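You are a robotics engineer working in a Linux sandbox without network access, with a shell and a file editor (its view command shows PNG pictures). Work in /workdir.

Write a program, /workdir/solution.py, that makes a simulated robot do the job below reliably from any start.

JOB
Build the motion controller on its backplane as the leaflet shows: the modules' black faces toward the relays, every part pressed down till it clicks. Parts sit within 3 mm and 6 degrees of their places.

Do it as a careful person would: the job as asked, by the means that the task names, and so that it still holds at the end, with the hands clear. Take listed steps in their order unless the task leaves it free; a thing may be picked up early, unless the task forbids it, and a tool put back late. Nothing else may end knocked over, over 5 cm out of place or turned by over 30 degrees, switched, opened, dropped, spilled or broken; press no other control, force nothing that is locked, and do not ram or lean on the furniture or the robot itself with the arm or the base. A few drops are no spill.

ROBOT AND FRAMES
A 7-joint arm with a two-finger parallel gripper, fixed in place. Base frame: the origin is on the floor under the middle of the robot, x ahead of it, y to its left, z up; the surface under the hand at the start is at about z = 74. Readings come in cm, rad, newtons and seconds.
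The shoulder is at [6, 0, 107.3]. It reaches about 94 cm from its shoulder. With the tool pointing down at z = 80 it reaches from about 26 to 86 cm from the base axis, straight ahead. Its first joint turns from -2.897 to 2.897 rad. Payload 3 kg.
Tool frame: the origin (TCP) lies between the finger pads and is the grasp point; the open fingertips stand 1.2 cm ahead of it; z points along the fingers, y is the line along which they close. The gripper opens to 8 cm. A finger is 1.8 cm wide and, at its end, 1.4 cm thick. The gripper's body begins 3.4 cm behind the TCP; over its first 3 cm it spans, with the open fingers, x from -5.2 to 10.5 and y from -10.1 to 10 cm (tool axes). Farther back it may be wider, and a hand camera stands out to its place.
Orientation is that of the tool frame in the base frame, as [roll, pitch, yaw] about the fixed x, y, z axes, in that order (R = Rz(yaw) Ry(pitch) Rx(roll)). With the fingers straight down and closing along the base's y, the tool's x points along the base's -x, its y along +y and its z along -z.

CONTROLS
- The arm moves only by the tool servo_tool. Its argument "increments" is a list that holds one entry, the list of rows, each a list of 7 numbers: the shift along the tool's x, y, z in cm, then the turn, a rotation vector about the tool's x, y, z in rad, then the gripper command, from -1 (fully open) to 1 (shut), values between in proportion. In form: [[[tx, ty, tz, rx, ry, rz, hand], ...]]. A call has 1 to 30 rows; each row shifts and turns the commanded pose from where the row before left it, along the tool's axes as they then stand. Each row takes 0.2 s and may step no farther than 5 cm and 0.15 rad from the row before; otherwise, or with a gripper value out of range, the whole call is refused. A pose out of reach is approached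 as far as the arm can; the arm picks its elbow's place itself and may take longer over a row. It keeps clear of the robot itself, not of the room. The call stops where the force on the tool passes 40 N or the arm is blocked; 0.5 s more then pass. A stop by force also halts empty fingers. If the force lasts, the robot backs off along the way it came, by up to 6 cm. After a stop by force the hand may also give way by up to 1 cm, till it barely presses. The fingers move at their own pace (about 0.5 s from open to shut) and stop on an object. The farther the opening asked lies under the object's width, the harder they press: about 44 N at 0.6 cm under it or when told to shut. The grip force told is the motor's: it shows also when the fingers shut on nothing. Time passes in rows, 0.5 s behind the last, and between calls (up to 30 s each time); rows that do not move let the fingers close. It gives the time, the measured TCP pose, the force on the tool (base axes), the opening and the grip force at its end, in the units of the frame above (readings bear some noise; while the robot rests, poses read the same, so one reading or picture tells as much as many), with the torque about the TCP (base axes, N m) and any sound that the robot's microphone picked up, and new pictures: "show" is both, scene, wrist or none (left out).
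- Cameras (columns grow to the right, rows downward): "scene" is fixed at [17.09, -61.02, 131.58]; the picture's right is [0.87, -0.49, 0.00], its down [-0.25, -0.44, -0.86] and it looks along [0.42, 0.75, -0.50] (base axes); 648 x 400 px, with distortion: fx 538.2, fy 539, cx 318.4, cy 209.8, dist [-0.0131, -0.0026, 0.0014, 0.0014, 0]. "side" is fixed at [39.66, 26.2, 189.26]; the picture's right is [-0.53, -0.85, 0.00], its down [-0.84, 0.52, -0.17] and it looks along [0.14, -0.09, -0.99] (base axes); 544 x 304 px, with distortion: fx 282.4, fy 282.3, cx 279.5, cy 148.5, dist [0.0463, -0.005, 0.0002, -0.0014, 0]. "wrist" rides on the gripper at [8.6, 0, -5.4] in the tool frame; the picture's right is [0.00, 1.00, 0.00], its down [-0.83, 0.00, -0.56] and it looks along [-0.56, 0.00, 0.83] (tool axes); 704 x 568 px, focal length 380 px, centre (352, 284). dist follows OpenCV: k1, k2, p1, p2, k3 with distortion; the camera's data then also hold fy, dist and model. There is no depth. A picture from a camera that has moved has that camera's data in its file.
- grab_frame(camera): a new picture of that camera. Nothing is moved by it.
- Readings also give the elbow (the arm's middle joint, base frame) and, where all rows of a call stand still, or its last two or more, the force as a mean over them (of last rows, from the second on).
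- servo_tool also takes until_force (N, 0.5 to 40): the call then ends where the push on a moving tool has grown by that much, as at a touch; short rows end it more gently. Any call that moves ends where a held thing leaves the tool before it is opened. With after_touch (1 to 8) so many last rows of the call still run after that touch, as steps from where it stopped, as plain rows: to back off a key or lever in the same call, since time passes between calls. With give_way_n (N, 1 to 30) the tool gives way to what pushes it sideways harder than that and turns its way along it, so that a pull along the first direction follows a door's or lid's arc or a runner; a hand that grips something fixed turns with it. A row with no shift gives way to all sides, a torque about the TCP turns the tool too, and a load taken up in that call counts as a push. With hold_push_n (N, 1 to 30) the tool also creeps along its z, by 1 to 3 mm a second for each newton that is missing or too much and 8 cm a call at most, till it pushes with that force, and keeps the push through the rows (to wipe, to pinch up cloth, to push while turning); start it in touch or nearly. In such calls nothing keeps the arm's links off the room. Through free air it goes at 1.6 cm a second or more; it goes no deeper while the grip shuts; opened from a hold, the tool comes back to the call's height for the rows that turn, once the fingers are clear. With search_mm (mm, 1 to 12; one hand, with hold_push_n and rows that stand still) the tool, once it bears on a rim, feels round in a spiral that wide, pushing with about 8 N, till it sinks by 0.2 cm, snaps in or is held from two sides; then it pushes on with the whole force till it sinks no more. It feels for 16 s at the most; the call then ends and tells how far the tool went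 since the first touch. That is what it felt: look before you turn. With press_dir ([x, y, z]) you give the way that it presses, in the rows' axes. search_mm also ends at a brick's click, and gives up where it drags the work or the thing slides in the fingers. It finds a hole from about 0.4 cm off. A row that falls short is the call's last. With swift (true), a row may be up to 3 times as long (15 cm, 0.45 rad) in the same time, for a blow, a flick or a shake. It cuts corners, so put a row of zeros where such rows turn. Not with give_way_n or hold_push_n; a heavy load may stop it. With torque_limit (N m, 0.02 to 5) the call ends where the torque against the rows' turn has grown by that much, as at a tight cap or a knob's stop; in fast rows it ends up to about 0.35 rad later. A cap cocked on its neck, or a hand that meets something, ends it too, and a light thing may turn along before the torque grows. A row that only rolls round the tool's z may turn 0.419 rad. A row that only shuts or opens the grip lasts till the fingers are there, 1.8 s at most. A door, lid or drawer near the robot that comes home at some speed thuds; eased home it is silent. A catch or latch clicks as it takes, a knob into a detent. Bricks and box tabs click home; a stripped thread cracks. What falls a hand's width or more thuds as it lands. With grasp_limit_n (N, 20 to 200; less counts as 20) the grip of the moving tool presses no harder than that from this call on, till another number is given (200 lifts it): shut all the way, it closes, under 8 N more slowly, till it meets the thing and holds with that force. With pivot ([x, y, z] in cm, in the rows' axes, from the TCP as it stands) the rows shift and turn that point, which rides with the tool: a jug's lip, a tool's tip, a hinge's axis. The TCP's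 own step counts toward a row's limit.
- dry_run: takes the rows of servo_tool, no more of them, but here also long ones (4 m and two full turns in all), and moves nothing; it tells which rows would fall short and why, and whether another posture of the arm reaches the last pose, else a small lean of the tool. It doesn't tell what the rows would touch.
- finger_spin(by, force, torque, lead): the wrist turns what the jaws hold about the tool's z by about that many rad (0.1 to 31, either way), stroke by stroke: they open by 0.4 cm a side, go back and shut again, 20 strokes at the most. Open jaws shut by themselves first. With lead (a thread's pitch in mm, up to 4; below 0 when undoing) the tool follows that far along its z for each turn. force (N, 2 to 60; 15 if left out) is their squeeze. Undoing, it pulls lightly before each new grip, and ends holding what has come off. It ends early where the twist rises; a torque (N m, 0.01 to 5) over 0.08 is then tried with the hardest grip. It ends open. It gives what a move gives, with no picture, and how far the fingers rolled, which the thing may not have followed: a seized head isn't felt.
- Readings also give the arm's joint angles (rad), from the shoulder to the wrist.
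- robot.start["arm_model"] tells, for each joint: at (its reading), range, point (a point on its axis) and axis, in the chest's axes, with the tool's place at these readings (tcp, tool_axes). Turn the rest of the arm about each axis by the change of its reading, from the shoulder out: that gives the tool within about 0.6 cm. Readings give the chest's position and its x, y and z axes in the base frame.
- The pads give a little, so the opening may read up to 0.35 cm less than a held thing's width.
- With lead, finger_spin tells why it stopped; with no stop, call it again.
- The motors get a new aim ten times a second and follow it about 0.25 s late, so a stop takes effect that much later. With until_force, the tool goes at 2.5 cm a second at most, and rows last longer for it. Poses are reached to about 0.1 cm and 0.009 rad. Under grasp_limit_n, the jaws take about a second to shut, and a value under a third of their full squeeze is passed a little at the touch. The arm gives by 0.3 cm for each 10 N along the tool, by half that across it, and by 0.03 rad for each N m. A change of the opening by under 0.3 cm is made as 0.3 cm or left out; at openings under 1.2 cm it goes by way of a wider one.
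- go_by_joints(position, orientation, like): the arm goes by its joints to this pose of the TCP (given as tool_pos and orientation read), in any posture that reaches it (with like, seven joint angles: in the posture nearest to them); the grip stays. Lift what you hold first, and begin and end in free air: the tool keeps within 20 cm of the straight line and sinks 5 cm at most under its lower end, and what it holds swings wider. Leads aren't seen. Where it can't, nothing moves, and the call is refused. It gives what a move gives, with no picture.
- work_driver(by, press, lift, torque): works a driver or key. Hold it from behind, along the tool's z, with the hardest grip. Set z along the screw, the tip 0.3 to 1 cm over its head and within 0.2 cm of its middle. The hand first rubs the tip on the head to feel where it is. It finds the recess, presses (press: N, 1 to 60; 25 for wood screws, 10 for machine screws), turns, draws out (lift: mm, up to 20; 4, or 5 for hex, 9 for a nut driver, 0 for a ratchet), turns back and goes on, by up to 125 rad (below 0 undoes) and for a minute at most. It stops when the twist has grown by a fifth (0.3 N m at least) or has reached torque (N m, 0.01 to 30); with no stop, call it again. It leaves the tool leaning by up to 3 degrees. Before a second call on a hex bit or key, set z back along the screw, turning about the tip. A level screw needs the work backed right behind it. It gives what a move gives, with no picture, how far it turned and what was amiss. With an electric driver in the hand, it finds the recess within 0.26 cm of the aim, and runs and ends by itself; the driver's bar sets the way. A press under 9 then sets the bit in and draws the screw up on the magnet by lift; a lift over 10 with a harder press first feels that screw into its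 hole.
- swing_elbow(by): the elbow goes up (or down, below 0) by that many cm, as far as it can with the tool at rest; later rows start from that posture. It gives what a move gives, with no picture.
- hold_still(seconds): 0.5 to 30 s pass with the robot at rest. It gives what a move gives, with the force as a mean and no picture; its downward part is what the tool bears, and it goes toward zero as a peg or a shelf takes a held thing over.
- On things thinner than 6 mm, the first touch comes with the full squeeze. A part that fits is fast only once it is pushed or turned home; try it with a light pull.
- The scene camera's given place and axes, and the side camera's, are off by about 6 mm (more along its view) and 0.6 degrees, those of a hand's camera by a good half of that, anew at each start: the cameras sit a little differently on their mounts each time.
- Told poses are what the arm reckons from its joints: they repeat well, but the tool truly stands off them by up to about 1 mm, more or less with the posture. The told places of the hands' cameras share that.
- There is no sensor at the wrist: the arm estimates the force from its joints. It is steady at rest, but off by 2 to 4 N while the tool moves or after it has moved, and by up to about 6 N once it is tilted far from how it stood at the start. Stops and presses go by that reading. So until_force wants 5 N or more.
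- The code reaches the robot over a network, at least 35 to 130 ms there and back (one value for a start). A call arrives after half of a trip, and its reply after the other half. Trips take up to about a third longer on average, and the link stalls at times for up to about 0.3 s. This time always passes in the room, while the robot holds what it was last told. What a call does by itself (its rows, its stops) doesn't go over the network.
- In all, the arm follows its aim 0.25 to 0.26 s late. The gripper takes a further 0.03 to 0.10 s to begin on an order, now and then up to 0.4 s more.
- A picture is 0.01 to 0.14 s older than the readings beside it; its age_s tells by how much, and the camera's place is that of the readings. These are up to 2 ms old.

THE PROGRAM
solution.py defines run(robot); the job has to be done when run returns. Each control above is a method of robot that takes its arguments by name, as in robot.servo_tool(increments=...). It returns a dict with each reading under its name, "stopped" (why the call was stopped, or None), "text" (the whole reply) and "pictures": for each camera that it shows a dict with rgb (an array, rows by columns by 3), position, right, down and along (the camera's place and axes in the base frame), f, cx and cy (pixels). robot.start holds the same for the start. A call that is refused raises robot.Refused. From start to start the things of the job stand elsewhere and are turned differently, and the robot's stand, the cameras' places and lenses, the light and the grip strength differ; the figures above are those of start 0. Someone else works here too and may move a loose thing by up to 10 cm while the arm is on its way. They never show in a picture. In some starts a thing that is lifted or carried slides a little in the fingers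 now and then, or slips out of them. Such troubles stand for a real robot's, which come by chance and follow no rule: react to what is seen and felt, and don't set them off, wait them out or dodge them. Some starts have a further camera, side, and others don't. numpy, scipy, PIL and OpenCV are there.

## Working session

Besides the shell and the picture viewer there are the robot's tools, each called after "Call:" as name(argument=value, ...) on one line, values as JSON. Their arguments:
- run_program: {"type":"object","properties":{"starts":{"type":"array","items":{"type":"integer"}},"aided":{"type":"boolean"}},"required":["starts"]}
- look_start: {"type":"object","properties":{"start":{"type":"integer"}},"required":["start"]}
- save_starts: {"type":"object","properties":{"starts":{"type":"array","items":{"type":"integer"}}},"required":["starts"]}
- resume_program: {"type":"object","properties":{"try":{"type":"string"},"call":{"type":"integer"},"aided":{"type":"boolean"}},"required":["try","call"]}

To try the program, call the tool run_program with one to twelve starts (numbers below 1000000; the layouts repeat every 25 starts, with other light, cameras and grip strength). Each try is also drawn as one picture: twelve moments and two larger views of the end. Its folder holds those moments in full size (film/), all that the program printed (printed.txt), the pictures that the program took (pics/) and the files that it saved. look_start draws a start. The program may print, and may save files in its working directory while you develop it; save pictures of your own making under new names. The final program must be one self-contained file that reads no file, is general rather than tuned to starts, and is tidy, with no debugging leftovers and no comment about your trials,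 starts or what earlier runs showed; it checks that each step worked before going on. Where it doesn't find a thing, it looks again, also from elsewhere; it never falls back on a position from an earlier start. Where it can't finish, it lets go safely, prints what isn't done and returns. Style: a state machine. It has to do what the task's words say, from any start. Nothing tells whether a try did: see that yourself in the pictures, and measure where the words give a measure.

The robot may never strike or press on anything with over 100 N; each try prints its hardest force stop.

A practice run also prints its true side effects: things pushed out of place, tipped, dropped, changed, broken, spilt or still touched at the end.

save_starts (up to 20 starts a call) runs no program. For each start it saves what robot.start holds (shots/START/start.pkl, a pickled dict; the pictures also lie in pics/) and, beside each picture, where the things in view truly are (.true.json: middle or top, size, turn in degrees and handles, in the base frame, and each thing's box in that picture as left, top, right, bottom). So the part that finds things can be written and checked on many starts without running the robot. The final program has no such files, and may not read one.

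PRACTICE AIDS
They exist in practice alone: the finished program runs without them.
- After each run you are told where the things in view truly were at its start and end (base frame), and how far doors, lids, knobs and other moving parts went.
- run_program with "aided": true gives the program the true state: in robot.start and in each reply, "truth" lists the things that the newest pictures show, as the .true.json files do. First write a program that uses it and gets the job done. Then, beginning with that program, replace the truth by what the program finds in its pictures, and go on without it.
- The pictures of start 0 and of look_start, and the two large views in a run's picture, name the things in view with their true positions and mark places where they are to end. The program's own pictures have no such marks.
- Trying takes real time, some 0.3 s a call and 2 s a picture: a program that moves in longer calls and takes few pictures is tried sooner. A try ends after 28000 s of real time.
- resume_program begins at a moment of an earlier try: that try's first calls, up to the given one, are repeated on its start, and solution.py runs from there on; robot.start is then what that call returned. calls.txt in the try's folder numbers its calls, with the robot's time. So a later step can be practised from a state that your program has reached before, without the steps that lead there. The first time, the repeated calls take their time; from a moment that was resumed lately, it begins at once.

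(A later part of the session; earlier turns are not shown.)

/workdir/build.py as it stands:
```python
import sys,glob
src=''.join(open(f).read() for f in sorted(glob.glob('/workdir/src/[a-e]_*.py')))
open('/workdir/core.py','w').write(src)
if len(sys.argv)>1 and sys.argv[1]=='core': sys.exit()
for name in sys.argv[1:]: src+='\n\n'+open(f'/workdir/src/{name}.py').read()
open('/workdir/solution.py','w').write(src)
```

```bash
cd /workdir; sed -n 1,340p src/c_vision.py
```

```text
# ---------------------------------------------------------------------------- seeing

HUES = {BLUE: 130, PURPLE: 52, RED: -7, ORANGE: -57, YELLOW: -81, GREEN: -145}


def tints(rgb):
    """Red and blue against green, and brightness, all as logarithms."""
    logs = np.log(cv2.GaussianBlur(rgb.astype(np.float32), (0, 0), 0.8) + 6)
    return logs[..., 0] - logs[..., 1], logs[..., 2] - logs[..., 1], logs.max(2)


def table_tint(rgb):
    """The tints of the table's blue-green top, or None if the picture shows too little of it."""
    red, blue, light = tints(rgb)
    top = (red < -0.12) & (red > -0.7) & (np.abs(blue) < 0.2)
    return [float(np.median(c[top])) for c in (red, blue, light)] if top.mean() > 0.03 else None


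def colour_labels(rgb, tint):
    red, blue, light = tints(rgb)
    red, blue = red - tint[0], blue - tint[1]
    table = (red < 0.12) & (red > -0.2) & (np.abs(blue) < 0.11)
    small = [cv2.GaussianBlur(cv2.resize(c.astype(np.float32), None, fx=0.125, fy=0.125,
                                         interpolation=cv2.INTER_AREA), (0, 0), 3)
             for c in (table * light, table)]
    light = light - cv2.resize((small[0] + 1e-3 * tint[2]) / (small[1] + 1e-3), rgb.shape[1::-1])
    red = red - 0.25
    hue, strength = np.arctan2(blue, red), np.hypot(red, blue)
    nearest = np.argmax([np.cos(hue - angle * DEG) for angle in HUES.values()], axis=0)
    labels = np.array(list(HUES), np.uint8)[nearest]
    pale = strength < 0.27
    labels[pale] = np.where(light > 0.22, WHITE, GREY)[pale]
    labels[(pale & (light < -0.6)) | ((strength < 0.45) & (light < -0.9))] = BLACK
    labels[table & (light > -0.9)] = TABLE
    return labels


def told_camera(picture):
    axes = np.array([picture["right"], picture["down"], picture["along"]]).T
    return pose(Rotation.from_matrix(axes).as_matrix(), picture["position"])


class View:
    """A picture, with the pose of its camera and what is in the way of it."""

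    def __init__(self, picture, frame, tint=None, tool=None, fingers=Boxes()):
        self.frame, self.tool, self.fingers = frame, tool, fingers
        self.focal = np.array([picture["f"], picture.get("fy", picture["f"])])
        self.centre = np.array([picture["cx"], picture["cy"]]) - 0.5
        rgb = np.asarray(picture["rgb"])
        if "dist" in picture:
            lens = np.array([[self.focal[0], 0, self.centre[0]], [0, self.focal[1], self.centre[1]],
                             [0, 0, 1]])
            rgb = cv2.undistort(rgb, lens, np.array(picture["dist"], float))
        self.size = np.array(rgb.shape[1::-1])
        self.tint = tint or table_tint(rgb) or [-0.25, 0.0, 4.8]
        self.tones = cv2.GaussianBlur(np.sqrt(rgb.astype(np.float32) / 255), (0, 0), 0.7)
        self.labels = colour_labels(rgb, self.tint)
        self.labels[self.cover(fingers)] = UNSEEN

    @property
    def eye(self):
        return self.frame[:3, 3]

    def pixels(self, local):
        """Where points, given in the camera's frame, show."""
        depth = local[..., 2:]
        return np.where(depth > 0.5, local[..., :2] / np.maximum(depth, 0.5) * self.focal + self.centre, -1e4)

    def project(self, points):
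        return self.pixels((points - self.eye) @ self.frame[:3, :3])

    def rays(self, pixels):
        flat = (pixels - self.centre) / self.focal
        return np.column_stack([flat, np.ones(len(flat))]) @ self.frame[:3, :3].T

    def inside(self, pixels, border=0):
        return ((pixels >= border) & (pixels <= self.size - 1 - border)).all(-1)

    def labels_at(self, pixels):
        u, v = np.moveaxis(np.clip(np.rint(pixels), 0, self.size - 1).astype(int), -1, 0)
        return np.where(self.inside(pixels), self.labels[v, u], UNSEEN)

    def tones_at(self, pixels):
        return cv2.remap(self.tones, pixels.astype(np.float32), None, cv2.INTER_CUBIC)

    def cover(self, boxes):
        """The pixels that the boxes cover."""
        mask = np.zeros(self.size[::-1], np.uint8)
        for corners in (boxes.corners() - self.eye) @ self.frame[:3, :3]:
            ahead, behind = corners[corners[:, 2] > 1], corners[corners[:, 2] <= 1]
            cuts = [a + (b - a) * (a[2] - 1) / (a[2] - b[2]) for a in ahead for b in behind]
            if len(ahead):
                points = np.rint(self.pixels(np.array([*ahead, *cuts]))).astype(np.int32)
                cv2.fillConvexPoly(mask, cv2.convexHull(points), 1)
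        return mask > 0

    def nearest_edges(self, points, ways, reach):
        """For edge points in the camera's frame: the picture's edge across each, if there is one."""
        at = self.pixels(points)
        along = self.pixels(points + 0.05 * ways) - at
        along /= np.linalg.norm(along, axis=1, keepdims=True) + 1e-9
        normals = along[:, ::-1] * [-1, 1]
        steps = np.arange(-reach - 1, reach + 1.01, 0.5)
        line = at[:, None] + normals[:, None] * steps[:, None]
        profile = sum(self.tones_at(line + side * along[:, None]) for side in (-1.5, 0, 1.5)) / 3
        slope, steps = np.linalg.norm(profile[:, 2:] - profile[:, :-2], axis=2), steps[1:-1]
        peaks = (slope[:, 1:-1] >= slope[:, :-2]) & (slope[:, 1:-1] >= slope[:, 2:]) & (slope[:, 1:-1] > 0.01)
        merit = peaks * np.minimum(slope[:, 1:-1], 0.015 * reach + 0.02) * np.exp(-(steps[1:-1] / reach) ** 2)
        best = merit.argmax(1) + 1
        a, b, c = (slope[np.arange(len(best)), best + i] for i in (-1, 0, 1))
        offsets = steps[best] + 0.25 * (a - c) / np.minimum(a - 2 * b + c, -1e-6)
        return at + normals * offsets[:, None], normals, peaks.any(1)


def nudged(change):
    return pose(spin(change[3:]), change[:3])


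def fit_edges(edges, solid, views, poses_of, spread, reaches, around=Boxes()):
    """Adjusts numbers till a thing's edges lie on the edges in the pictures.

    poses_of(numbers) gives the thing's pose in each view's camera frame, and spread says how
    far each number may be off.  Returns the numbers and the share of the edges that was found.
    """
    numbers, spread = np.zeros(len(spread)), np.array(spread, float)
    share = 0.0
    for reach in reaches:
        sights, expected, found = [], 0, 0
        for index, (view, local) in enumerate(zip(views, poses_of(numbers))):
            points = moved(local, edges.points)
            shown = (view.inside(view.pixels(points), 6) & ~solid.hide(edges.points, inverse(local)[:3, 3])
                     & ~(around + view.fingers).hide(moved(view.frame, points), view.eye))
            if shown.any():
                goals, normals, ok = view.nearest_edges(points[shown], edges.ways[shown] @ local[:3, :3].T, reach)
                sights.append((index, edges.points[shown][ok], goals[ok], normals[ok]))
                expected += shown.sum()
                found += ok.sum()
        if found < 12:
            return numbers, 0.0

        def misses(trial):
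            poses = poses_of(trial)
            return np.concatenate([((views[i].pixels(moved(poses[i], points)) - goals) * normals).sum(1)
                                   for i, points, goals, normals in sights])

        miss = misses(numbers)
        slope = np.array([(misses(numbers + step) - miss) / 1e-4 for step in 1e-4 * np.eye(len(spread))])
        for width in (reach / 2, reach / 3, reach / 4):
            weighted = slope / (1 + (miss / width) ** 2)
            step = -np.linalg.solve(weighted @ slope.T + np.diag(spread ** -2), weighted @ miss + numbers / spread ** 2)
            numbers, miss = numbers + step, miss + step @ slope
        share = float((np.abs(miss) < 1.2).sum() / expected)
    return numbers, share


def fit_pose(edges, solid, views, frame, about, spread, reaches, around=Boxes()):
    """Fits a pose by shifts along, and turns about, the axes of the frame `about`."""
    cameras = [inverse(view.frame) @ about for view in views]
    rest = inverse(about) @ frame
    change, share = fit_edges(edges, solid, views, lambda c: [camera @ nudged(c) @ rest for camera in cameras],
                              np.maximum(spread, 1e-6), reaches, around)
    return about @ nudged(change) @ rest, share


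# ---------------------------------------------------------------------------- finding the fixtures

def plate_pattern(x, y):
    """What the backplane and the table round it look like from above, as weights per label."""
    plate = (np.abs(x) < 14.2) & (np.abs(y) < 8.0)
    rim = ~plate & (np.abs(x) < 17.5) & (np.abs(y) < 11.3)
    rails = (np.abs(x) < 13) & ((np.abs(y - BAY_Y) < 3.5) | (np.abs(y - SOCKET_Y) < 2.0))
    contacts = np.any([(np.abs(x - at) < width / 2 - 0.5) & (np.abs(y - BAY_Y) < 1.8)
                       for *_, width, at in BAYS], axis=0)
    return {(TABLE,): 1.5 * rim - plate, (BLACK,): 1.0 * (rails & ~contacts) - rim,
            (GREY, WHITE): 0.7 * plate - 0.5 * rails - 0.5 * rim,
            (YELLOW, ORANGE): 4.0 * contacts - 0.5 * (plate & ~contacts)}


def plate_guesses(views, floor, middle, span, cell):
    """Poses near `middle` at which the views match the backplane's pattern, the best first."""
    steps = np.arange(-span - 21, span + 21, cell)
    ground = np.stack([*np.meshgrid(middle[0] + steps, middle[1] + steps, indexing="ij"),
                       np.full((len(steps),) * 2, floor + RAIL_TOP)], -1)
    seen = np.array([view.labels_at(view.project(ground)) for view in views])
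    shown = np.maximum((seen != UNSEEN).sum(0), 1)
    near = np.arange(-round(20 / cell), round(20 / cell) + 1) * cell
    x, y = np.meshgrid(near, near, indexing="ij")
    maps = {kinds: (np.isin(seen, kinds).sum(0) / shown).astype(np.float32) for kinds in plate_pattern(x, y)}
    guesses = []
    for yaw in np.arange(0, 360, 5) * DEG:
        pattern = plate_pattern(x * math.cos(yaw) + y * math.sin(yaw), y * math.cos(yaw) - x * math.sin(yaw))
        match = sum(cv2.matchTemplate(maps[kinds], weights.astype(np.float32), cv2.TM_CCORR)
                    for kinds, weights in pattern.items())
        i, j = np.array(np.unravel_index(match.argmax(), match.shape)) + len(near) // 2
        guesses.append((match.max() * cell ** 2, pose(spin(Z * yaw), [*ground[i, j, :2], floor])))
    return sorted(guesses, key=lambda guess: -guess[0])


def fit_plate(view, guess):
    return fit_pose(PLATE_EDGES, PLATE_RELIEF, [view], guess, guess, [2, 2, 1, 0, 0, 0.1],
                    [12, 9, 6, 6, 4, 3, 2])


def calibrate(views, plate, mount):
    """Fits the backplane's pose and the camera's place on the hand, taking in the nearer views last."""
    views = sorted(views, key=lambda view: -np.linalg.norm(view.eye - plate[:3, 3]))
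    share = 0.0
    for count in (*range(min(5, len(views)), len(views) + 1, 2), len(views)):
        def poses_of(change):
            return [inverse(view.tool @ mount @ nudged(change[6:])) @ plate @ nudged(change[:6])
                    for view in views[:count]]

        change, share = fit_edges(PLATE_EDGES, PLATE_RELIEF, views[:count], poses_of,
                                  [1, 1, 1, 1e-6, 1e-6, 0.05] + [0.2] * 3 + [0.007] * 3, [12, 8, 5, 3, 2])
        plate, mount = plate @ nudged(change[:6]), mount @ nudged(change[6:])
    return plate, mount, share


def find_leaflet(views, plate):
    """The pose of the leaflet behind the backplane: paper above its foot, table before it."""
    across, up = np.linspace(-20.5, 20.5, 15), spin(X * -LEAFLET_LEAN) @ Z
    paper = np.array([x * X + h * up for x in across for h in (0.6, 2.0, 5.0)])
    table = np.vstack([patch(across, [-0.7, -2.0], 0), patch([-24, -22.2, 22.2, 24], [0.5, 1.5, 2.5], 0)])
    best, merit = np.array([0.0, 22.0, 0.0]), 0.0
    for scale, count in ((1.5, 9), (0.5, 4)):
        steps = np.arange(-count, count + 1) * scale
        trials = best + patch(steps, steps, steps * 1.5 * DEG)
        frames = plate @ np.array([pose(spin(Z * yaw), [x, y, 0]) for x, y, yaw in trials])
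        scores, counts = 0.0, 1.0
        for points, sign in ((paper, -1), (table, 1)):
            points = points @ frames[:, :3, :3].transpose(0, 2, 1) + frames[:, None, :3, 3]
            for view in views:
                labels = view.labels_at(view.project(points))
                scores += sign * (2 * (labels == TABLE).sum(1) - (labels != UNSEEN).sum(1))
                counts += (labels != UNSEEN).sum(1)
        scores = scores / (counts + 30)
        best, merit = trials[scores.argmax()], scores.max()
    return plate @ pose(spin(Z * best[2]), [*best[:2], 0]), merit


# ---------------------------------------------------------------------------- finding the parts

def label_gains(marked):
    """How much a pixel of the second label speaks for a surface of the first."""
    gains = np.zeros((SHEEN + 1, UNSEEN + 1), np.float32)
    colours = np.arange(BLACK, UNSEEN)
    gains[np.ix_(colours, colours)] = -0.1
    gains[colours, TABLE] = -1.0
    gains[colours, BLACK] = 0.6 if marked else -0.2
    gains[colours, GREY] = 0.15
    gains[colours, colours] = 1.0
    for surface, pixel, gain in ((WHITE, GREY, 0.85), (GREY, WHITE, 0.8), (GREY, BLACK, 0.7), (GREY, TABLE, -0.6),
                                 (BLACK, GREY, 0.25), (YELLOW, ORANGE, 0.6), (ORANGE, YELLOW, 0.4),
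                                 (ORANGE, RED, 0.5), (RED, ORANGE, 0.4)):
        gains[surface, pixel] = gain
    gains[METAL, [TABLE, GREY, WHITE]] = -0.7, 1.0, 1.0
    gains[GLARE, [TABLE, BLACK, GREY]] = -1.0, 1.0, 0.9
    gains[SHEEN, [TABLE, BLACK, GREY]] = -0.2, 1.0, 0.5
    return gains


GAINS = {marked: label_gains(marked) for marked in (False, True)}
HALF_TURNS = [np.eye(4)] + [turned(axis, math.pi) for axis in (X, Y, Z)]


def own_labels(shape):
    """The labels by which a shape is first noticed."""
    return (WHITE, GREY, BLACK) if shape.colour in (WHITE, GREY, BLACK) else (shape.colour,)


def surfaces(shape, frames, eye, rays):
    """The look of what each ray meets with the shape in each frame, and its distance: [frame, ray].

    Upright faces mirror the table if they are of metal, and a little if they are black;
    black ones glare where they face the camera.
    """
    rot = frames[:, :3, :3].astype(np.float32)
    start = (eye - frames[:, :3, 3]).astype(np.float32)[:, None] @ rot
    pace = 1 / ((rays / np.linalg.norm(rays, axis=1, keepdims=True)).astype(np.float32) @ rot + 1e-9)
    looks = np.full(pace.shape[:2], TABLE)
    depth = np.full(pace.shape[:2], np.inf, np.float32)
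    for middle, half, colour in zip(shape.boxes.middle, shape.boxes.half, shape.colours):
        if colour == UNSEEN:
            continue
        mid, wide = (middle.astype(np.float32) - start) * pace, half.astype(np.float32) * np.abs(pace)
        a, b = mid - wide, mid + wide
        enter = np.maximum(np.maximum(a[..., 0], a[..., 1]), a[..., 2])
        met = (np.minimum(np.minimum(b[..., 0], b[..., 1]), b[..., 2]) > enter) & (enter < depth)
        frame, ray = np.nonzero(met)
        look, depth[met] = np.full(len(ray), colour), enter[met]
        if colour in (METAL, BLACK):
            face = a[met].argmax(1)
            look[np.abs(rot[frame, 2, face]) < 0.7] = TABLE if colour == METAL else SHEEN
            look[(colour == BLACK) & (np.abs(pace[frame, ray, face]) < 1.04)] = GLARE
        looks[met] = look
    return looks, depth


class Window:
    """The pixels of a view round a place, against which poses of a shape are compared."""

    def __init__(self, view, shape, middle, masked):
        self.view, self.shape, self.middle = view, shape, middle
        radius = 0.62 * np.linalg.norm(shape.size) + 0.3
        around = view.project(middle + radius * np.vstack([view.frame[:3, :2].T, -view.frame[:3, :2].T]))
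        pixels = patch(*np.linspace(around.min(0), around.max(0), 36).T, 0)[:, :2]
        self.rays, self.labels = view.rays(pixels), view.labels_at(pixels)
        u, v = np.clip(np.rint(pixels), 0, view.size - 1).astype(int).T
        self.labels[masked[v, u]] = UNSEEN
        own = np.isin(self.labels, [*own_labels(shape), *shape.colours, BLACK]) & (self.labels != UNSEEN)
        _, pieces = cv2.connectedComponents(own.reshape(36, 36).astype(np.uint8))
        self.own = own & np.isin(pieces, pieces[14:22, 14:22]).ravel()

    def centred(self, frames):
        """The frames, slid over the table till the shape's outline is centred on its pixels."""
        met = (surfaces(self.shape, frames, self.view.eye, self.rays)[0] != TABLE) & (self.labels != UNSEEN)
        ground = self.rays * (self.middle[2] - self.view.eye[2]) / np.minimum(self.rays[:, 2:], -0.05)
        frames = frames.copy()
        if self.own.any():
            frames[:, :3, 3] += (ground[self.own].mean(0) - met @ ground / np.maximum(met.sum(1), 1)[:, None]) * [1, 1, 0]
        return frames

    def compare(self, frames):
        """For each frame: how well it agrees (1 at best), and how much of the shape is in sight."""
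        colours = surfaces(self.shape, frames, self.view.eye, self.rays)[0]
        met, seen = colours != TABLE, self.labels != UNSEEN
        area = (met & seen).sum(1)
        gain = GAINS[bool(self.shape.marks)][colours, self.labels].sum(1)
        return gain / (area + (~met & self.own).sum(1) + 8), area / np.maximum(met.sum(1), 1)


def slid(frame, middle, changes):
    """Copies of a pose, shifted along the table and turned about its middle by (x, y, yaw)."""
    out = np.tile(np.eye(4), (len(changes), 1, 1))
    out[:, :3, :3] = Rotation.from_rotvec(changes[:, 2:] * Z).as_matrix()
    centre = moved(frame, middle)
    out[:, :3, 3] = centre + changes * [1, 1, 0] - out[:, :3, :3] @ centre
```

```bash
cd /workdir; sed -n 340,680p src/c_vision.py
```

```text
    out[:, :3, 3] = centre + changes * [1, 1, 0] - out[:, :3, :3] @ centre
    return out @ frame


def climb(window, frame, steps):
    """Slides a pose over the table till it agrees best with the window."""
    stencil = patch(*[(0, -1, 1)] * 3)
    agreement = sight = 0.0
    for step in steps:
        for _ in range(4):
            frames = slid(frame, window.shape.middle, stencil * [step, step, 1.6 * step / max(window.shape.size)])
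            agreements, sights = window.compare(frames)
            best = agreements.argmax()
            frame, agreement, sight = frames[best], agreements[best], sights[best]
            if best == 0:
                break
    return frame, agreement, sight


def mark_contrast(view, shape, frame, around):
    """How clearly the shape's dark marks show where this pose would put them; missing ones count against it."""
    total = 0.0
    for dark, plain, normal, least in shape.marks:
        way = view.eye - moved(frame, dark.mean(0))
        facing = way @ frame[:3, :3] @ normal / np.linalg.norm(way)
        points = moved(frame, np.vstack([dark, plain]))
        pixels = view.project(points)
        shown = view.inside(pixels) & ~(around + view.fingers).hide(points, view.eye)
        if facing > 0.15 and shown.mean() > 0.6:
            light = np.where(shown, np.log(np.abs(view.tones_at(pixels[None])[0]).max(1) + 0.03), np.nan)
            if shown[:len(dark)].any() and shown[len(dark):].any():
                contrast = np.nanmean(light[len(dark):]) - np.nanmean(light[:len(dark)])
                total += np.clip(contrast - least, -0.2, 0.2) * min(facing, 0.5) * 30 / np.linalg.norm(way)
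    return total


def half_turns(shape, frame):
    """The four poses in which a shape's hull fills the same room."""
    return np.array([frame @ shifted(shape.middle) @ turn @ shifted(-shape.middle) for turn in HALF_TURNS])


def match_resting(view, shape, pixel, floor, masked):
    """The resting pose that best explains the pixels round a blob's middle."""
    ray = view.rays(pixel[None])[0]
    boxy = len(shape.boxes) == 1
    results = []
    for up in (X, Y, Z) if boxy else (X, Y, Z, -Z):
        height = floor + np.abs(up) @ shape.size / 2
        middle = view.eye + ray * (height - view.eye[2]) / ray[2]
        frames = np.array([shape.resting(up, yaw, middle, floor)
                           for yaw in np.arange(0, 180 if boxy or up[2] else 360, 15) * DEG])
        window = Window(view, shape, middle, masked)
        frames = window.centred(frames)
        scores = window.compare(frames)[0]
        if scores.max() > 0.25:
            opposite = (scores.argmax() + len(frames) // 2) % len(frames)
            results += [climb(window, frames[i], (0.2, 0.08)) for i in {scores.argmax(), opposite}]
    return results


def blobs(view, labels, masked, least):
    """The middles and areas of the patches that have one of the labels."""
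    mask = (np.isin(view.labels, labels) & ~masked).astype(np.uint8)
    mask = cv2.morphologyEx(cv2.morphologyEx(mask, cv2.MORPH_OPEN, np.ones((3, 3))), cv2.MORPH_CLOSE, np.ones((3, 3)))
    _, _, stats, middles = cv2.connectedComponentsWithStats(mask)
    return [(middle, area) for middle, area in zip(middles[1:], stats[1:, 4]) if area >= least]


def table_around(view, hull, masked):
    """The share of bare table in a narrow band round a box."""
    band = view.labels[view.cover(hull.grown(0.5)) & ~view.cover(hull.grown(0.2)) & ~masked]
    return (band == TABLE).sum() / max((band != UNSEEN).sum(), 1)


class Sighting:
    """A part seen in one view."""

    def __init__(self, shape, frame, agreement, sight):
        self.shape, self.pose, self.agreement, self.sight = shape, frame, agreement, sight
        self.middle = moved(frame, shape.middle)


def find_parts(view, shapes, plate, masked):
    """Every part that rests on the table in the view, outside the masked pixels."""
    floor, masked, found = plate[2, 3], masked.copy(), []
    for large, labels in sorted({(max(s.size) > 5, own_labels(s)) for s in shapes}, key=lambda g: (not g[0], len(g[1]), g)):
        kinds = [s for s in shapes if (max(s.size) > 5, own_labels(s)) == (large, labels)]
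        for pixel, area in blobs(view, labels, masked, 25):
            ray = view.rays(pixel[None])[0]
            depth = (floor + 1.5 - view.eye[2]) / min(ray[2], -1e-6)
            x, y, _ = moved(inverse(plate), view.eye + depth * ray)
            if not (ray[2] < -0.3 and depth * np.linalg.norm(ray) < 58 and TABLE_SPAN[0] < x < TABLE_SPAN[1]
                    and TABLE_SPAN[2] < y < TABLE_SPAN[3]):
                continue
            area *= (depth / view.focal[0]) ** 2 / np.linalg.norm(ray)
            options = [Sighting(s, *match) for s in kinds
                       if 0.3 * s.body_size.prod() / s.body_size.max() < area < 4 * s.size.prod() / s.size.min()
                       for match in match_resting(view, s, pixel, floor, masked)]
            best = max(options, key=lambda o: o.agreement + 0.04 * abs(o.pose[2, 0]), default=None)
            if best and best.agreement > 0.5 and best.sight > (0.8 if large else 0.95):
                hull = best.shape.hull.at(best.pose)
                if table_around(view, hull, masked) > 0.55:
                    found.append(best)
                    masked |= view.cover(hull.grown(0.15))
    return found


# ---------------------------------------------------------------------------- finding a part in any pose

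def likeness(marked):
    """Which labels a surface of each look may get."""
    allowed = GAINS[marked] >= 0.4
    allowed[UNSEEN] = allowed[:, UNSEEN] = allowed[[TABLE, SHEEN], TABLE] = True
    return allowed


class Clues:
    """Which pixels of a view the known things account for, and how far off these things are.

    Colours tell it, and better still an earlier view from the same place, if there is one.
    """

    def __init__(self, view, scenery, earlier=()):
        self.view, shape = view, view.labels.shape
        rays = view.rays(patch(*map(np.arange, shape), 0)[:, 1::-1])
        rays /= np.linalg.norm(rays, axis=1, keepdims=True)
        depth, looks = np.full(len(rays), 200, np.float32), np.full(len(rays), UNSEEN, np.uint8)
        upright = np.zeros(len(rays), bool)
        for box, look in ((boxes[i], look) for boxes, look in scenery for i in range(len(boxes))):
            index = np.flatnonzero(view.cover(box))
            pace = 1 / (rays[index] @ box.rot[0] + 1e-9)
            enter = -box.local(view.eye[None])[0] * pace - box.half * np.abs(pace)
            nearer = enter.max(1) < depth[index]
            index, enter = index[nearer], enter[nearer]
            depth[index], looks[index], upright[index] = enter.max(1), look, enter.argmax(1) < 2
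        self.depth = depth.reshape(shape)
        self.explained, self.unchanged = np.zeros(shape, bool), np.zeros(shape, bool)
        for look, where in [(look, looks == look) for look in np.unique(looks)] + [(GLARE, upright)]:
            near = cv2.dilate(where.reshape(shape).astype(np.uint8), np.ones((5, 5))) > 0
            self.explained |= near & likeness(False)[look][view.labels]
        for before in earlier:
            distance, angle = apart(before.view.frame, view.frame)
            if distance < 1.5 and angle < 0.06:
                self.compare(before, (view.eye + rays * depth[:, None]).reshape(*shape, 3))

    def compare(self, before, points):
        pixels = before.view.project(points).astype(np.float32)
        depth, tones = (cv2.remap(image, pixels, None, cv2.INTER_LINEAR) for image in (before.depth, before.view.tones))
        same = ((np.abs(depth - np.linalg.norm(points - before.view.eye, axis=2)) < 0.5)
                & (before.view.labels_at(pixels) != UNSEEN) & (self.view.labels != UNSEEN))
        same = cv2.erode(cv2.morphologyEx(same.astype(np.uint8), cv2.MORPH_CLOSE, np.ones((3, 3))), np.ones((5, 5))) > 0
        if same.any():
            now = self.view.tones * (np.median(tones[same], 0) / np.median(self.view.tones[same], 0))
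            change = np.maximum(now - cv2.dilate(tones, np.ones((3, 3))), cv2.erode(tones, np.ones((3, 3))) - now).max(2)
            self.unchanged = same & (change < 0.012)
            self.explained = (self.explained & ~(same & (change > 0.035))) | self.unchanged

    def at(self, pixels, shape):
        """How much each pixel speaks for each look of a shape's surface, and the depth behind it."""
        u, v = np.clip(np.rint(pixels), 0, self.view.size - 1).astype(int).T
        labels, explained = self.view.labels_at(pixels), self.explained[v, u]
        telling = GAINS[False][:, labels] >= 0.8
        gains = np.where(likeness(bool(shape.marks))[:, labels],
                         1.0 * (telling & ~explained) - 0.2 * (self.unchanged[v, u] & (labels != UNSEEN)),
                         -0.5 - 0.5 * explained)
        gains[TABLE] = 0
        return gains.astype(np.float32), self.depth[v, u]


def likely_places(clues, shape, grid, cell):
    """The points of a grid [x, y, z, 3] where the views agree best on an unknown thing like the shape."""
    points, votes = grid.reshape(-1, 3), 0.0
    for clue in clues:
        gains, depth = clue.at(clue.view.project(points), shape)
        distance = np.linalg.norm(points - clue.view.eye, axis=1)
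        looks = [SHEEN, METAL] if shape.colour == BLACK else [shape.colour]
        votes = votes + gains[looks].max(0) * (distance < np.minimum(depth, 50))
    votes = ndimage.gaussian_filter(votes.reshape(grid.shape[:3]), 0.2 * min(shape.size) / cell + 0.3)
    peaks = (votes == ndimage.maximum_filter(votes, int(max(shape.size) / cell) | 1)) & (votes > 0.5)
    return sorted(zip(votes[peaks], grid[peaks]), key=lambda place: -place[0])


FAN = 12


@functools.cache
def sight_table(shape):
    """Directions to look from, and for each the edges of a shape that show: points, their ways and weights."""
    edges = Edges(box_lines(shape.boxes[np.array(shape.colours) != UNSEEN]), max(shape.size) / 5)
    sides = patch(*[np.linspace(-1, 1, 6)] * 3)
    sides /= np.linalg.norm(sides, axis=1, keepdims=True)
    shown = np.array([~shape.boxes.grown(-0.02).hide(edges.points, shape.middle + 25 * side) for side in sides])
    order = np.argsort(~shown, axis=1)[:, :shown.sum(1).max()]
    weights = np.take_along_axis(shown * np.sqrt(1 - (sides @ edges.ways.T) ** 2), order, 1)
    return sides, edges.points[order], edges.ways[order], weights / weights.sum(1, keepdims=True)


def edge_map(tones, ignored):
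    """For each of a fan of directions and each pixel, the nearest pixel of an edge that runs that way."""
    slopes = np.array([cv2.Sobel(tones, cv2.CV_32F, *order, scale=500) for order in ((1, 0), (0, 1))])
    across, down = np.take_along_axis(slopes, (slopes ** 2).sum(0).argmax(2)[None, ..., None], 3)[..., 0]
    edges = (cv2.Canny(across.astype(np.int16), down.astype(np.int16), 30, 80, L2gradient=True) > 0) & ~ignored
    angle = np.arctan2(across, -down)
    return np.array([ndimage.distance_transform_edt(~edges | (np.abs(np.sin(angle - way)) > 0.3), None, False, True).T
                     for way in (np.arange(FAN) + 0.5) * math.pi / FAN])[..., ::-1]


class Witness:
    """The clues of one view round a place, against which any pose of a shape can be tried."""

    def __init__(self, clue, shape, middle):
        view, radius = clue.view, 0.6 * np.linalg.norm(shape.size) + 0.6
        around = view.project(middle + radius * np.vstack([view.frame[:3, :2].T, -view.frame[:3, :2].T]))
        pixels = patch(*np.linspace(around.min(0), around.max(0), 28).T, 0)[:, :2]
        self.view, self.shape, self.rays = view, shape, view.rays(pixels)
        self.gains, self.depth = clue.at(pixels, shape)
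        self.gains *= (2 * radius / 27) ** 2 / (shape.size @ np.roll(shape.size, 1) / 2)
        self.offer = self.gains[[GLARE if c == BLACK else c for c in shape.colours]].max(0).clip(0).sum()
        self.corner, far = np.clip([around.min(0), around.max(0) + 1], 0, view.size).astype(int)
        crop = np.s_[self.corner[1]:far[1], self.corner[0]:far[0]]
        self.edges = edge_map(view.tones[crop], clue.unchanged[crop])
        self.free = np.where(view.labels[crop] == UNSEEN, 0, clue.depth[crop]).T

    def support(self, frames):
        """The area that speaks for each frame, less that against it, in outlines of the shape."""
        looks, depth = surfaces(self.shape, frames, self.view.eye, self.rays)
        return (self.gains[looks, np.arange(len(self.rays))] * (depth < self.depth + 0.2)).sum(1)

    def matches(self, frames, play):
        """For the shape's edge points in each frame: their weights, how well each meets an edge of the picture,
        by how far it misses that edge, and how the miss changes as the shape shifts and turns."""
        view, (sides, *table) = self.view, sight_table(self.shape)
        local = inverse(view.frame) @ frames
        back, middle = local[:, :3, :3].transpose(0, 2, 1), (local[:, :3] @ [*self.shape.middle, 1])[:, None]
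        points, ways, weights = (column[(back @ middle[:, 0, :, None])[..., 0].dot(sides.T).argmin(1)] for column in table)
        arms = (points - self.shape.middle) @ back
        points = middle + arms
        normals = np.cross(points, ways @ back)
        normals /= np.linalg.norm(normals, axis=2, keepdims=True) + 1e-9
        way = np.floor(np.arctan2(normals[..., 0], -normals[..., 1]) * FAN / math.pi).astype(int) % FAN
        pixels = view.pixels(points) - self.corner
        inside = np.clip(np.rint(pixels), 0, np.array(self.free.shape) - 1).astype(int)
        u, v = np.moveaxis(inside, -1, 0)
        seen = (np.abs(pixels - inside) < 1).all(2) & (np.linalg.norm(points, axis=2) < self.free[u, v] + 0.3)
        off = (self.edges[way, u, v] - pixels) * points[..., 2:] / view.focal
        slopes = np.concatenate([normals @ view.frame[:3, :3].T, np.cross(arms, normals) @ view.frame[:3, :3].T], 2)
        return weights * seen, 1 / (1 + (off ** 2).sum(2) / play ** 2), (off * normals[..., :2]).sum(2), slopes


def changed(shape, frames, changes):
    """The frames, each shifted and turned about the shape's middle."""
    frames = frames @ shifted(shape.middle)
    frames[:, :3, :3] = Rotation.from_rotvec(changes[:, 3:]).as_matrix() @ frames[:, :3, :3]
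    frames[:, :3, 3] += changes[:, :3]
    return frames @ shifted(-shape.middle)


def drawn_to_edges(witnesses, frames, reach):
    """The frames, each moved step by step till the shape's edges lie on the nearest edges in the pictures."""
    shape = witnesses[0].shape
    damping = 0.05 * np.diag([1.0] * 3 + [max(shape.size) ** 2 / 6] * 3)
    for play in reach * 0.72 ** np.arange(5):
        weights, match, misses, slopes = (np.hstack(c) for c in zip(*[w.matches(frames, play) for w in witnesses]))
        weighted = (slopes * (weights * match)[..., None]).transpose(0, 2, 1)
        frames = changed(shape, frames, np.linalg.solve(weighted @ slopes + damping, weighted @ misses[..., None])[..., 0])
    return frames


@functools.cache
def look_alikes(shape):
    """The quarter and half turns of a shape that leave one corner of its body in place."""
    half = shape.body_size / 2
    return np.array([pose(rot, shape.body_middle + corner * (half - np.abs(rot) @ half)) @ shifted(-shape.body_middle)
                     for rot in Rotation.create_group("O").as_matrix() for corner in CORNERS])


def search_pose(clues, shape, place, solids):
    """The pose near a place that the views support best, its merit, and the share of its edges that was found."""
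    witnesses = [Witness(clue, shape, place) for clue in clues if clue.view.inside(clue.view.project(place))]
    witnesses = sorted(witnesses, key=lambda w: -min(w.offer, 0.6) / np.linalg.norm(w.view.eye - place))[:5]
    if len(witnesses) < 2:
        return None, 0.0, 0.0
    chance, size = np.random.default_rng(0), max(shape.size)
    solids = solids[solids.distances(place[None])[:, 0] < size + 2]

    def merits(frames, play):
        matches = [witness.matches(frames, play) for witness in witnesses]
        return (np.mean([witness.support(frames) for witness in witnesses], 0)
                + 3 * np.mean([(weights * (match - 0.3)).sum(1) for weights, match, *_ in matches], 0)
                + 0.4 * np.minimum(gaps(shape.boxes[-1], frames, solids, 1.0) + play, 0)
                - 0.2 * np.maximum(gaps(shape.hull, frames, solids, 2.0) - 0.1 - play, 0))

    def best(frames, count, play):
        scores = np.concatenate([merits(some, play) for some in np.array_split(frames, len(frames) // 300 + 1)])
        return frames[np.argsort(-scores)[:count]]

    def scattered(frames, count, shift, turn):
        changes = chance.normal(0, [shift * size] * 3 + [turn] * 3, (len(frames) * count, 6))
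        return changed(shape, np.repeat(frames, count, 0), changes)

    flat = np.array([pose(shape.resting(up, yaw, place, 0)[:3, :3], place) @ shifted(-shape.middle)
                     for up in (X, Y, Z, -Z) for yaw in np.arange(0, 360, 10) * DEG])
    frames = best(np.vstack([scattered(flat, 14, 0.15, 0.08), scattered(flat, 10, 0.15, 1.0)]), 600, 0.1 * size)
    frames = best(drawn_to_edges(witnesses, frames, 0.1 * size), 40, 0.1)
    for count, shift in ((10, 0.08), (6, 0.05), (4, 0.03)):
        trials = [scattered(frames, count, shift, 1.5 * shift), best(frames[0] @ look_alikes(shape), 60, 0.1 * size)]
        frames = best(np.vstack([frames, drawn_to_edges(witnesses, np.vstack(trials), 0.08 * size)]), 30, 0.08)
    views = [witness.view for witness in witnesses]
    frame, share = fit_freely(shape, frames[0], views, solids)
    return right_way_round(shape, frame, views, solids, 0.0), merits(frame[None], 0.08)[0], share


def right_way_round(shape, frame, views, solids, trust):
    """The half turn of a keyed shape's pose that its marks speak for; the given one has a head start."""
    turns = half_turns(shape, frame)
    marks = [sum(mark_contrast(view, shape, turn, solids.grown(-0.1)) for view in views) for turn in turns]
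    return turns[np.argmax(np.add(marks, [trust, 0, 0, 0])) if shape.keyed else 0]


def fit_freely(shape, frame, views, solids):
    return fit_pose(shape.edges, shape.boxes.grown(-0.02), views, frame, shifted(moved(frame, shape.middle)),
                    [0.15] * 3 + [0.1] * 3, [5, 4, 3, 2], solids.grown(-0.1))


def colour_share(views, shape, frame, solids):
    """Of the pixels in which a part's body should show, the share that has its colour; 1 if there are none."""
    middle, half = shape.body_middle, shape.body_size / 2
    inner = np.linspace(-0.8, 0.8, 5)
    points = moved(frame, middle + half * patch(inner, inner, np.linspace(0.2, 0.9, 4)))
    labels = np.concatenate([view.labels_at(view.project(points[~solids.grown(-0.05).hide(points, view.eye)]))
                             for view in views])
    labels = labels[labels != UNSEEN]
    return likeness(True)[SHEEN if shape.colour == BLACK else shape.colour][labels].mean() if len(labels) else 1.0
```

```bash
cd /workdir; python3 build.py core; awk 'length>120 {print FILENAME":"FNR": "$0}' src/[a-e]_*.py; cat > /tmp/unused.py <<'E'
import ast,re,collections
src=open('/workdir/core.py').read(); tree=ast.parse(src)
uses=collections.Counter()
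for n in ast.walk(tree):
    if isinstance(n,ast.Name) and isinstance(n.ctx,ast.Load): uses[n.id]+=1
    if isinstance(n,ast.Attribute) and isinstance(n.ctx,ast.Load): uses[n.attr]+=1
for n in ast.walk(tree):
    if isinstance(n,(ast.FunctionDef,ast.ClassDef)) and not uses[n.name] and not n.name.startswith('__'): print('def',n.name)
    if isinstance(n,ast.Attribute) and isinstance(n.ctx,ast.Store) and not uses[n.attr]: print('attr',n.attr,n.lineno)
    if isinstance(n,ast.Name) and isinstance(n.ctx,ast.Store) and not uses[n.id] and n.id!='_': print('name',n.id,n.lineno)
    if isinstance(n,(ast.Import,ast.ImportFrom)):
        for a in n.names:
            if not uses[a.asname or a.name]: print('import',a.name)
    if isinstance(n,ast.FunctionDef):
        loads={m.id for m in ast.walk(n) if isinstance(m,ast.Name) and isinstance(m.ctx,ast.Load)}
        for a in n.args.args:
            if a.arg not in loads and a.arg!='self': print('arg',n.name,a.arg)
        for m in ast.walk(n):
            if isinstance(m,ast.Name) and isinstance(m.ctx,ast.Store) and m.id not in loads and m.id!='_': print('local',n.name,m.id)
print('no docstring:',[n.name for n in ast.walk(tree) if isinstance(n,(ast.FunctionDef,ast.ClassDef)) and not ast.get_docstring(n) and n.end_lineno-n.lineno>5 and n.name!='__init__'])
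E
python3 /tmp/unused.py; grep -n "#" core.py | cut -c1-140
```

```text
src/c_vision.py:323:             frames[:, :3, 3] += (ground[self.own].mean(0) - met @ ground / np.maximum(met.sum(1), 1)[:, None]) * [1, 1, 0]
src/c_vision.py:425:     for large, labels in sorted({(max(s.size) > 5, own_labels(s)) for s in shapes}, key=lambda g: (not g[0], len(g[1]), g)):
src/c_vision.py:493:             change = np.maximum(now - cv2.dilate(tones, np.ones((3, 3))), cv2.erode(tones, np.ones((3, 3))) - now).max(2)
src/c_vision.py:574:         points, ways, weights = (column[(back @ middle[:, 0, :, None])[..., 0].dot(sides.T).argmin(1)] for column in table)
src/c_vision.py:604:         frames = changed(shape, frames, np.linalg.solve(weighted @ slopes + damping, weighted @ misses[..., None])[..., 0])
src/d_plan.py:468:                         best[free] = np.maximum(best[free], np.where(room > 0.2, np.minimum(room, 0.7) + 0.1 * gap[free], -np.inf))
src/d_plan.py:522:                 if other is not part and not other.stray and gaps(hand_boxes(move.opening), move.grip_pose[None], other.hull)[0] < 0.8:
src/e_machine.py:261:         return State.GRASP if fits and self.planner.ranked(part, [move.hold], self.bench.obstacles(part)) else State.CHOOSE
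src/e_machine.py:354:         return State.INSPECT if bench.built % PARTS_PER_PICTURE == 0 or not bench.loose + bench.missing else State.CHOOSE
def find_plate
def survey
def inspect
def choose
def examine
def approach
def grasp
def set_down
def align
def press
def verify
def recover
def search_near
def search_plate
def search_table
def give_up
no docstring: ['module', 'colour_labels', 'State', 'compare', 'next_move', 'scan_plate']
21:# ---------------------------------------------------------------------------- geometry
162:# ---------------------------------------------------------------------------- the kit
164:# What a pixel is labelled as; the last three are further looks that a surface may have.
234:# The backplane's frame: origin on the table under its middle, x along the row of bays,
235:# y from the relays toward the modules.  A module's black face is its -y face.
286:# ---------------------------------------------------------------------------- the hand
342:# ---------------------------------------------------------------------------- the arm
345:ARM_GIVE = 0.03  # cm for each newton
567:# ---------------------------------------------------------------------------- seeing
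732:# ---------------------------------------------------------------------------- finding the fixtures
808:# ---------------------------------------------------------------------------- finding the parts
1011:# ---------------------------------------------------------------------------- finding a part in any pose
1239:# ---------------------------------------------------------------------------- what is where
1438:# ---------------------------------------------------------------------------- ways to hold a part
1628:# ---------------------------------------------------------------------------- planning
1842:# ---------------------------------------------------------------------------- the state machine
1846:# Views of the backplane from all sides: the point looked at, the heading on the plate, the tilt, the distance.
1903:    # ------------------------------------------------------------------ moving
1945:    # ------------------------------------------------------------------ looking
2003:    # ------------------------------------------------------------------ states: getting to know the bench
2056:    # ------------------------------------------------------------------ states: moving a part
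2216:    # ------------------------------------------------------------------ states: finding a part again
```

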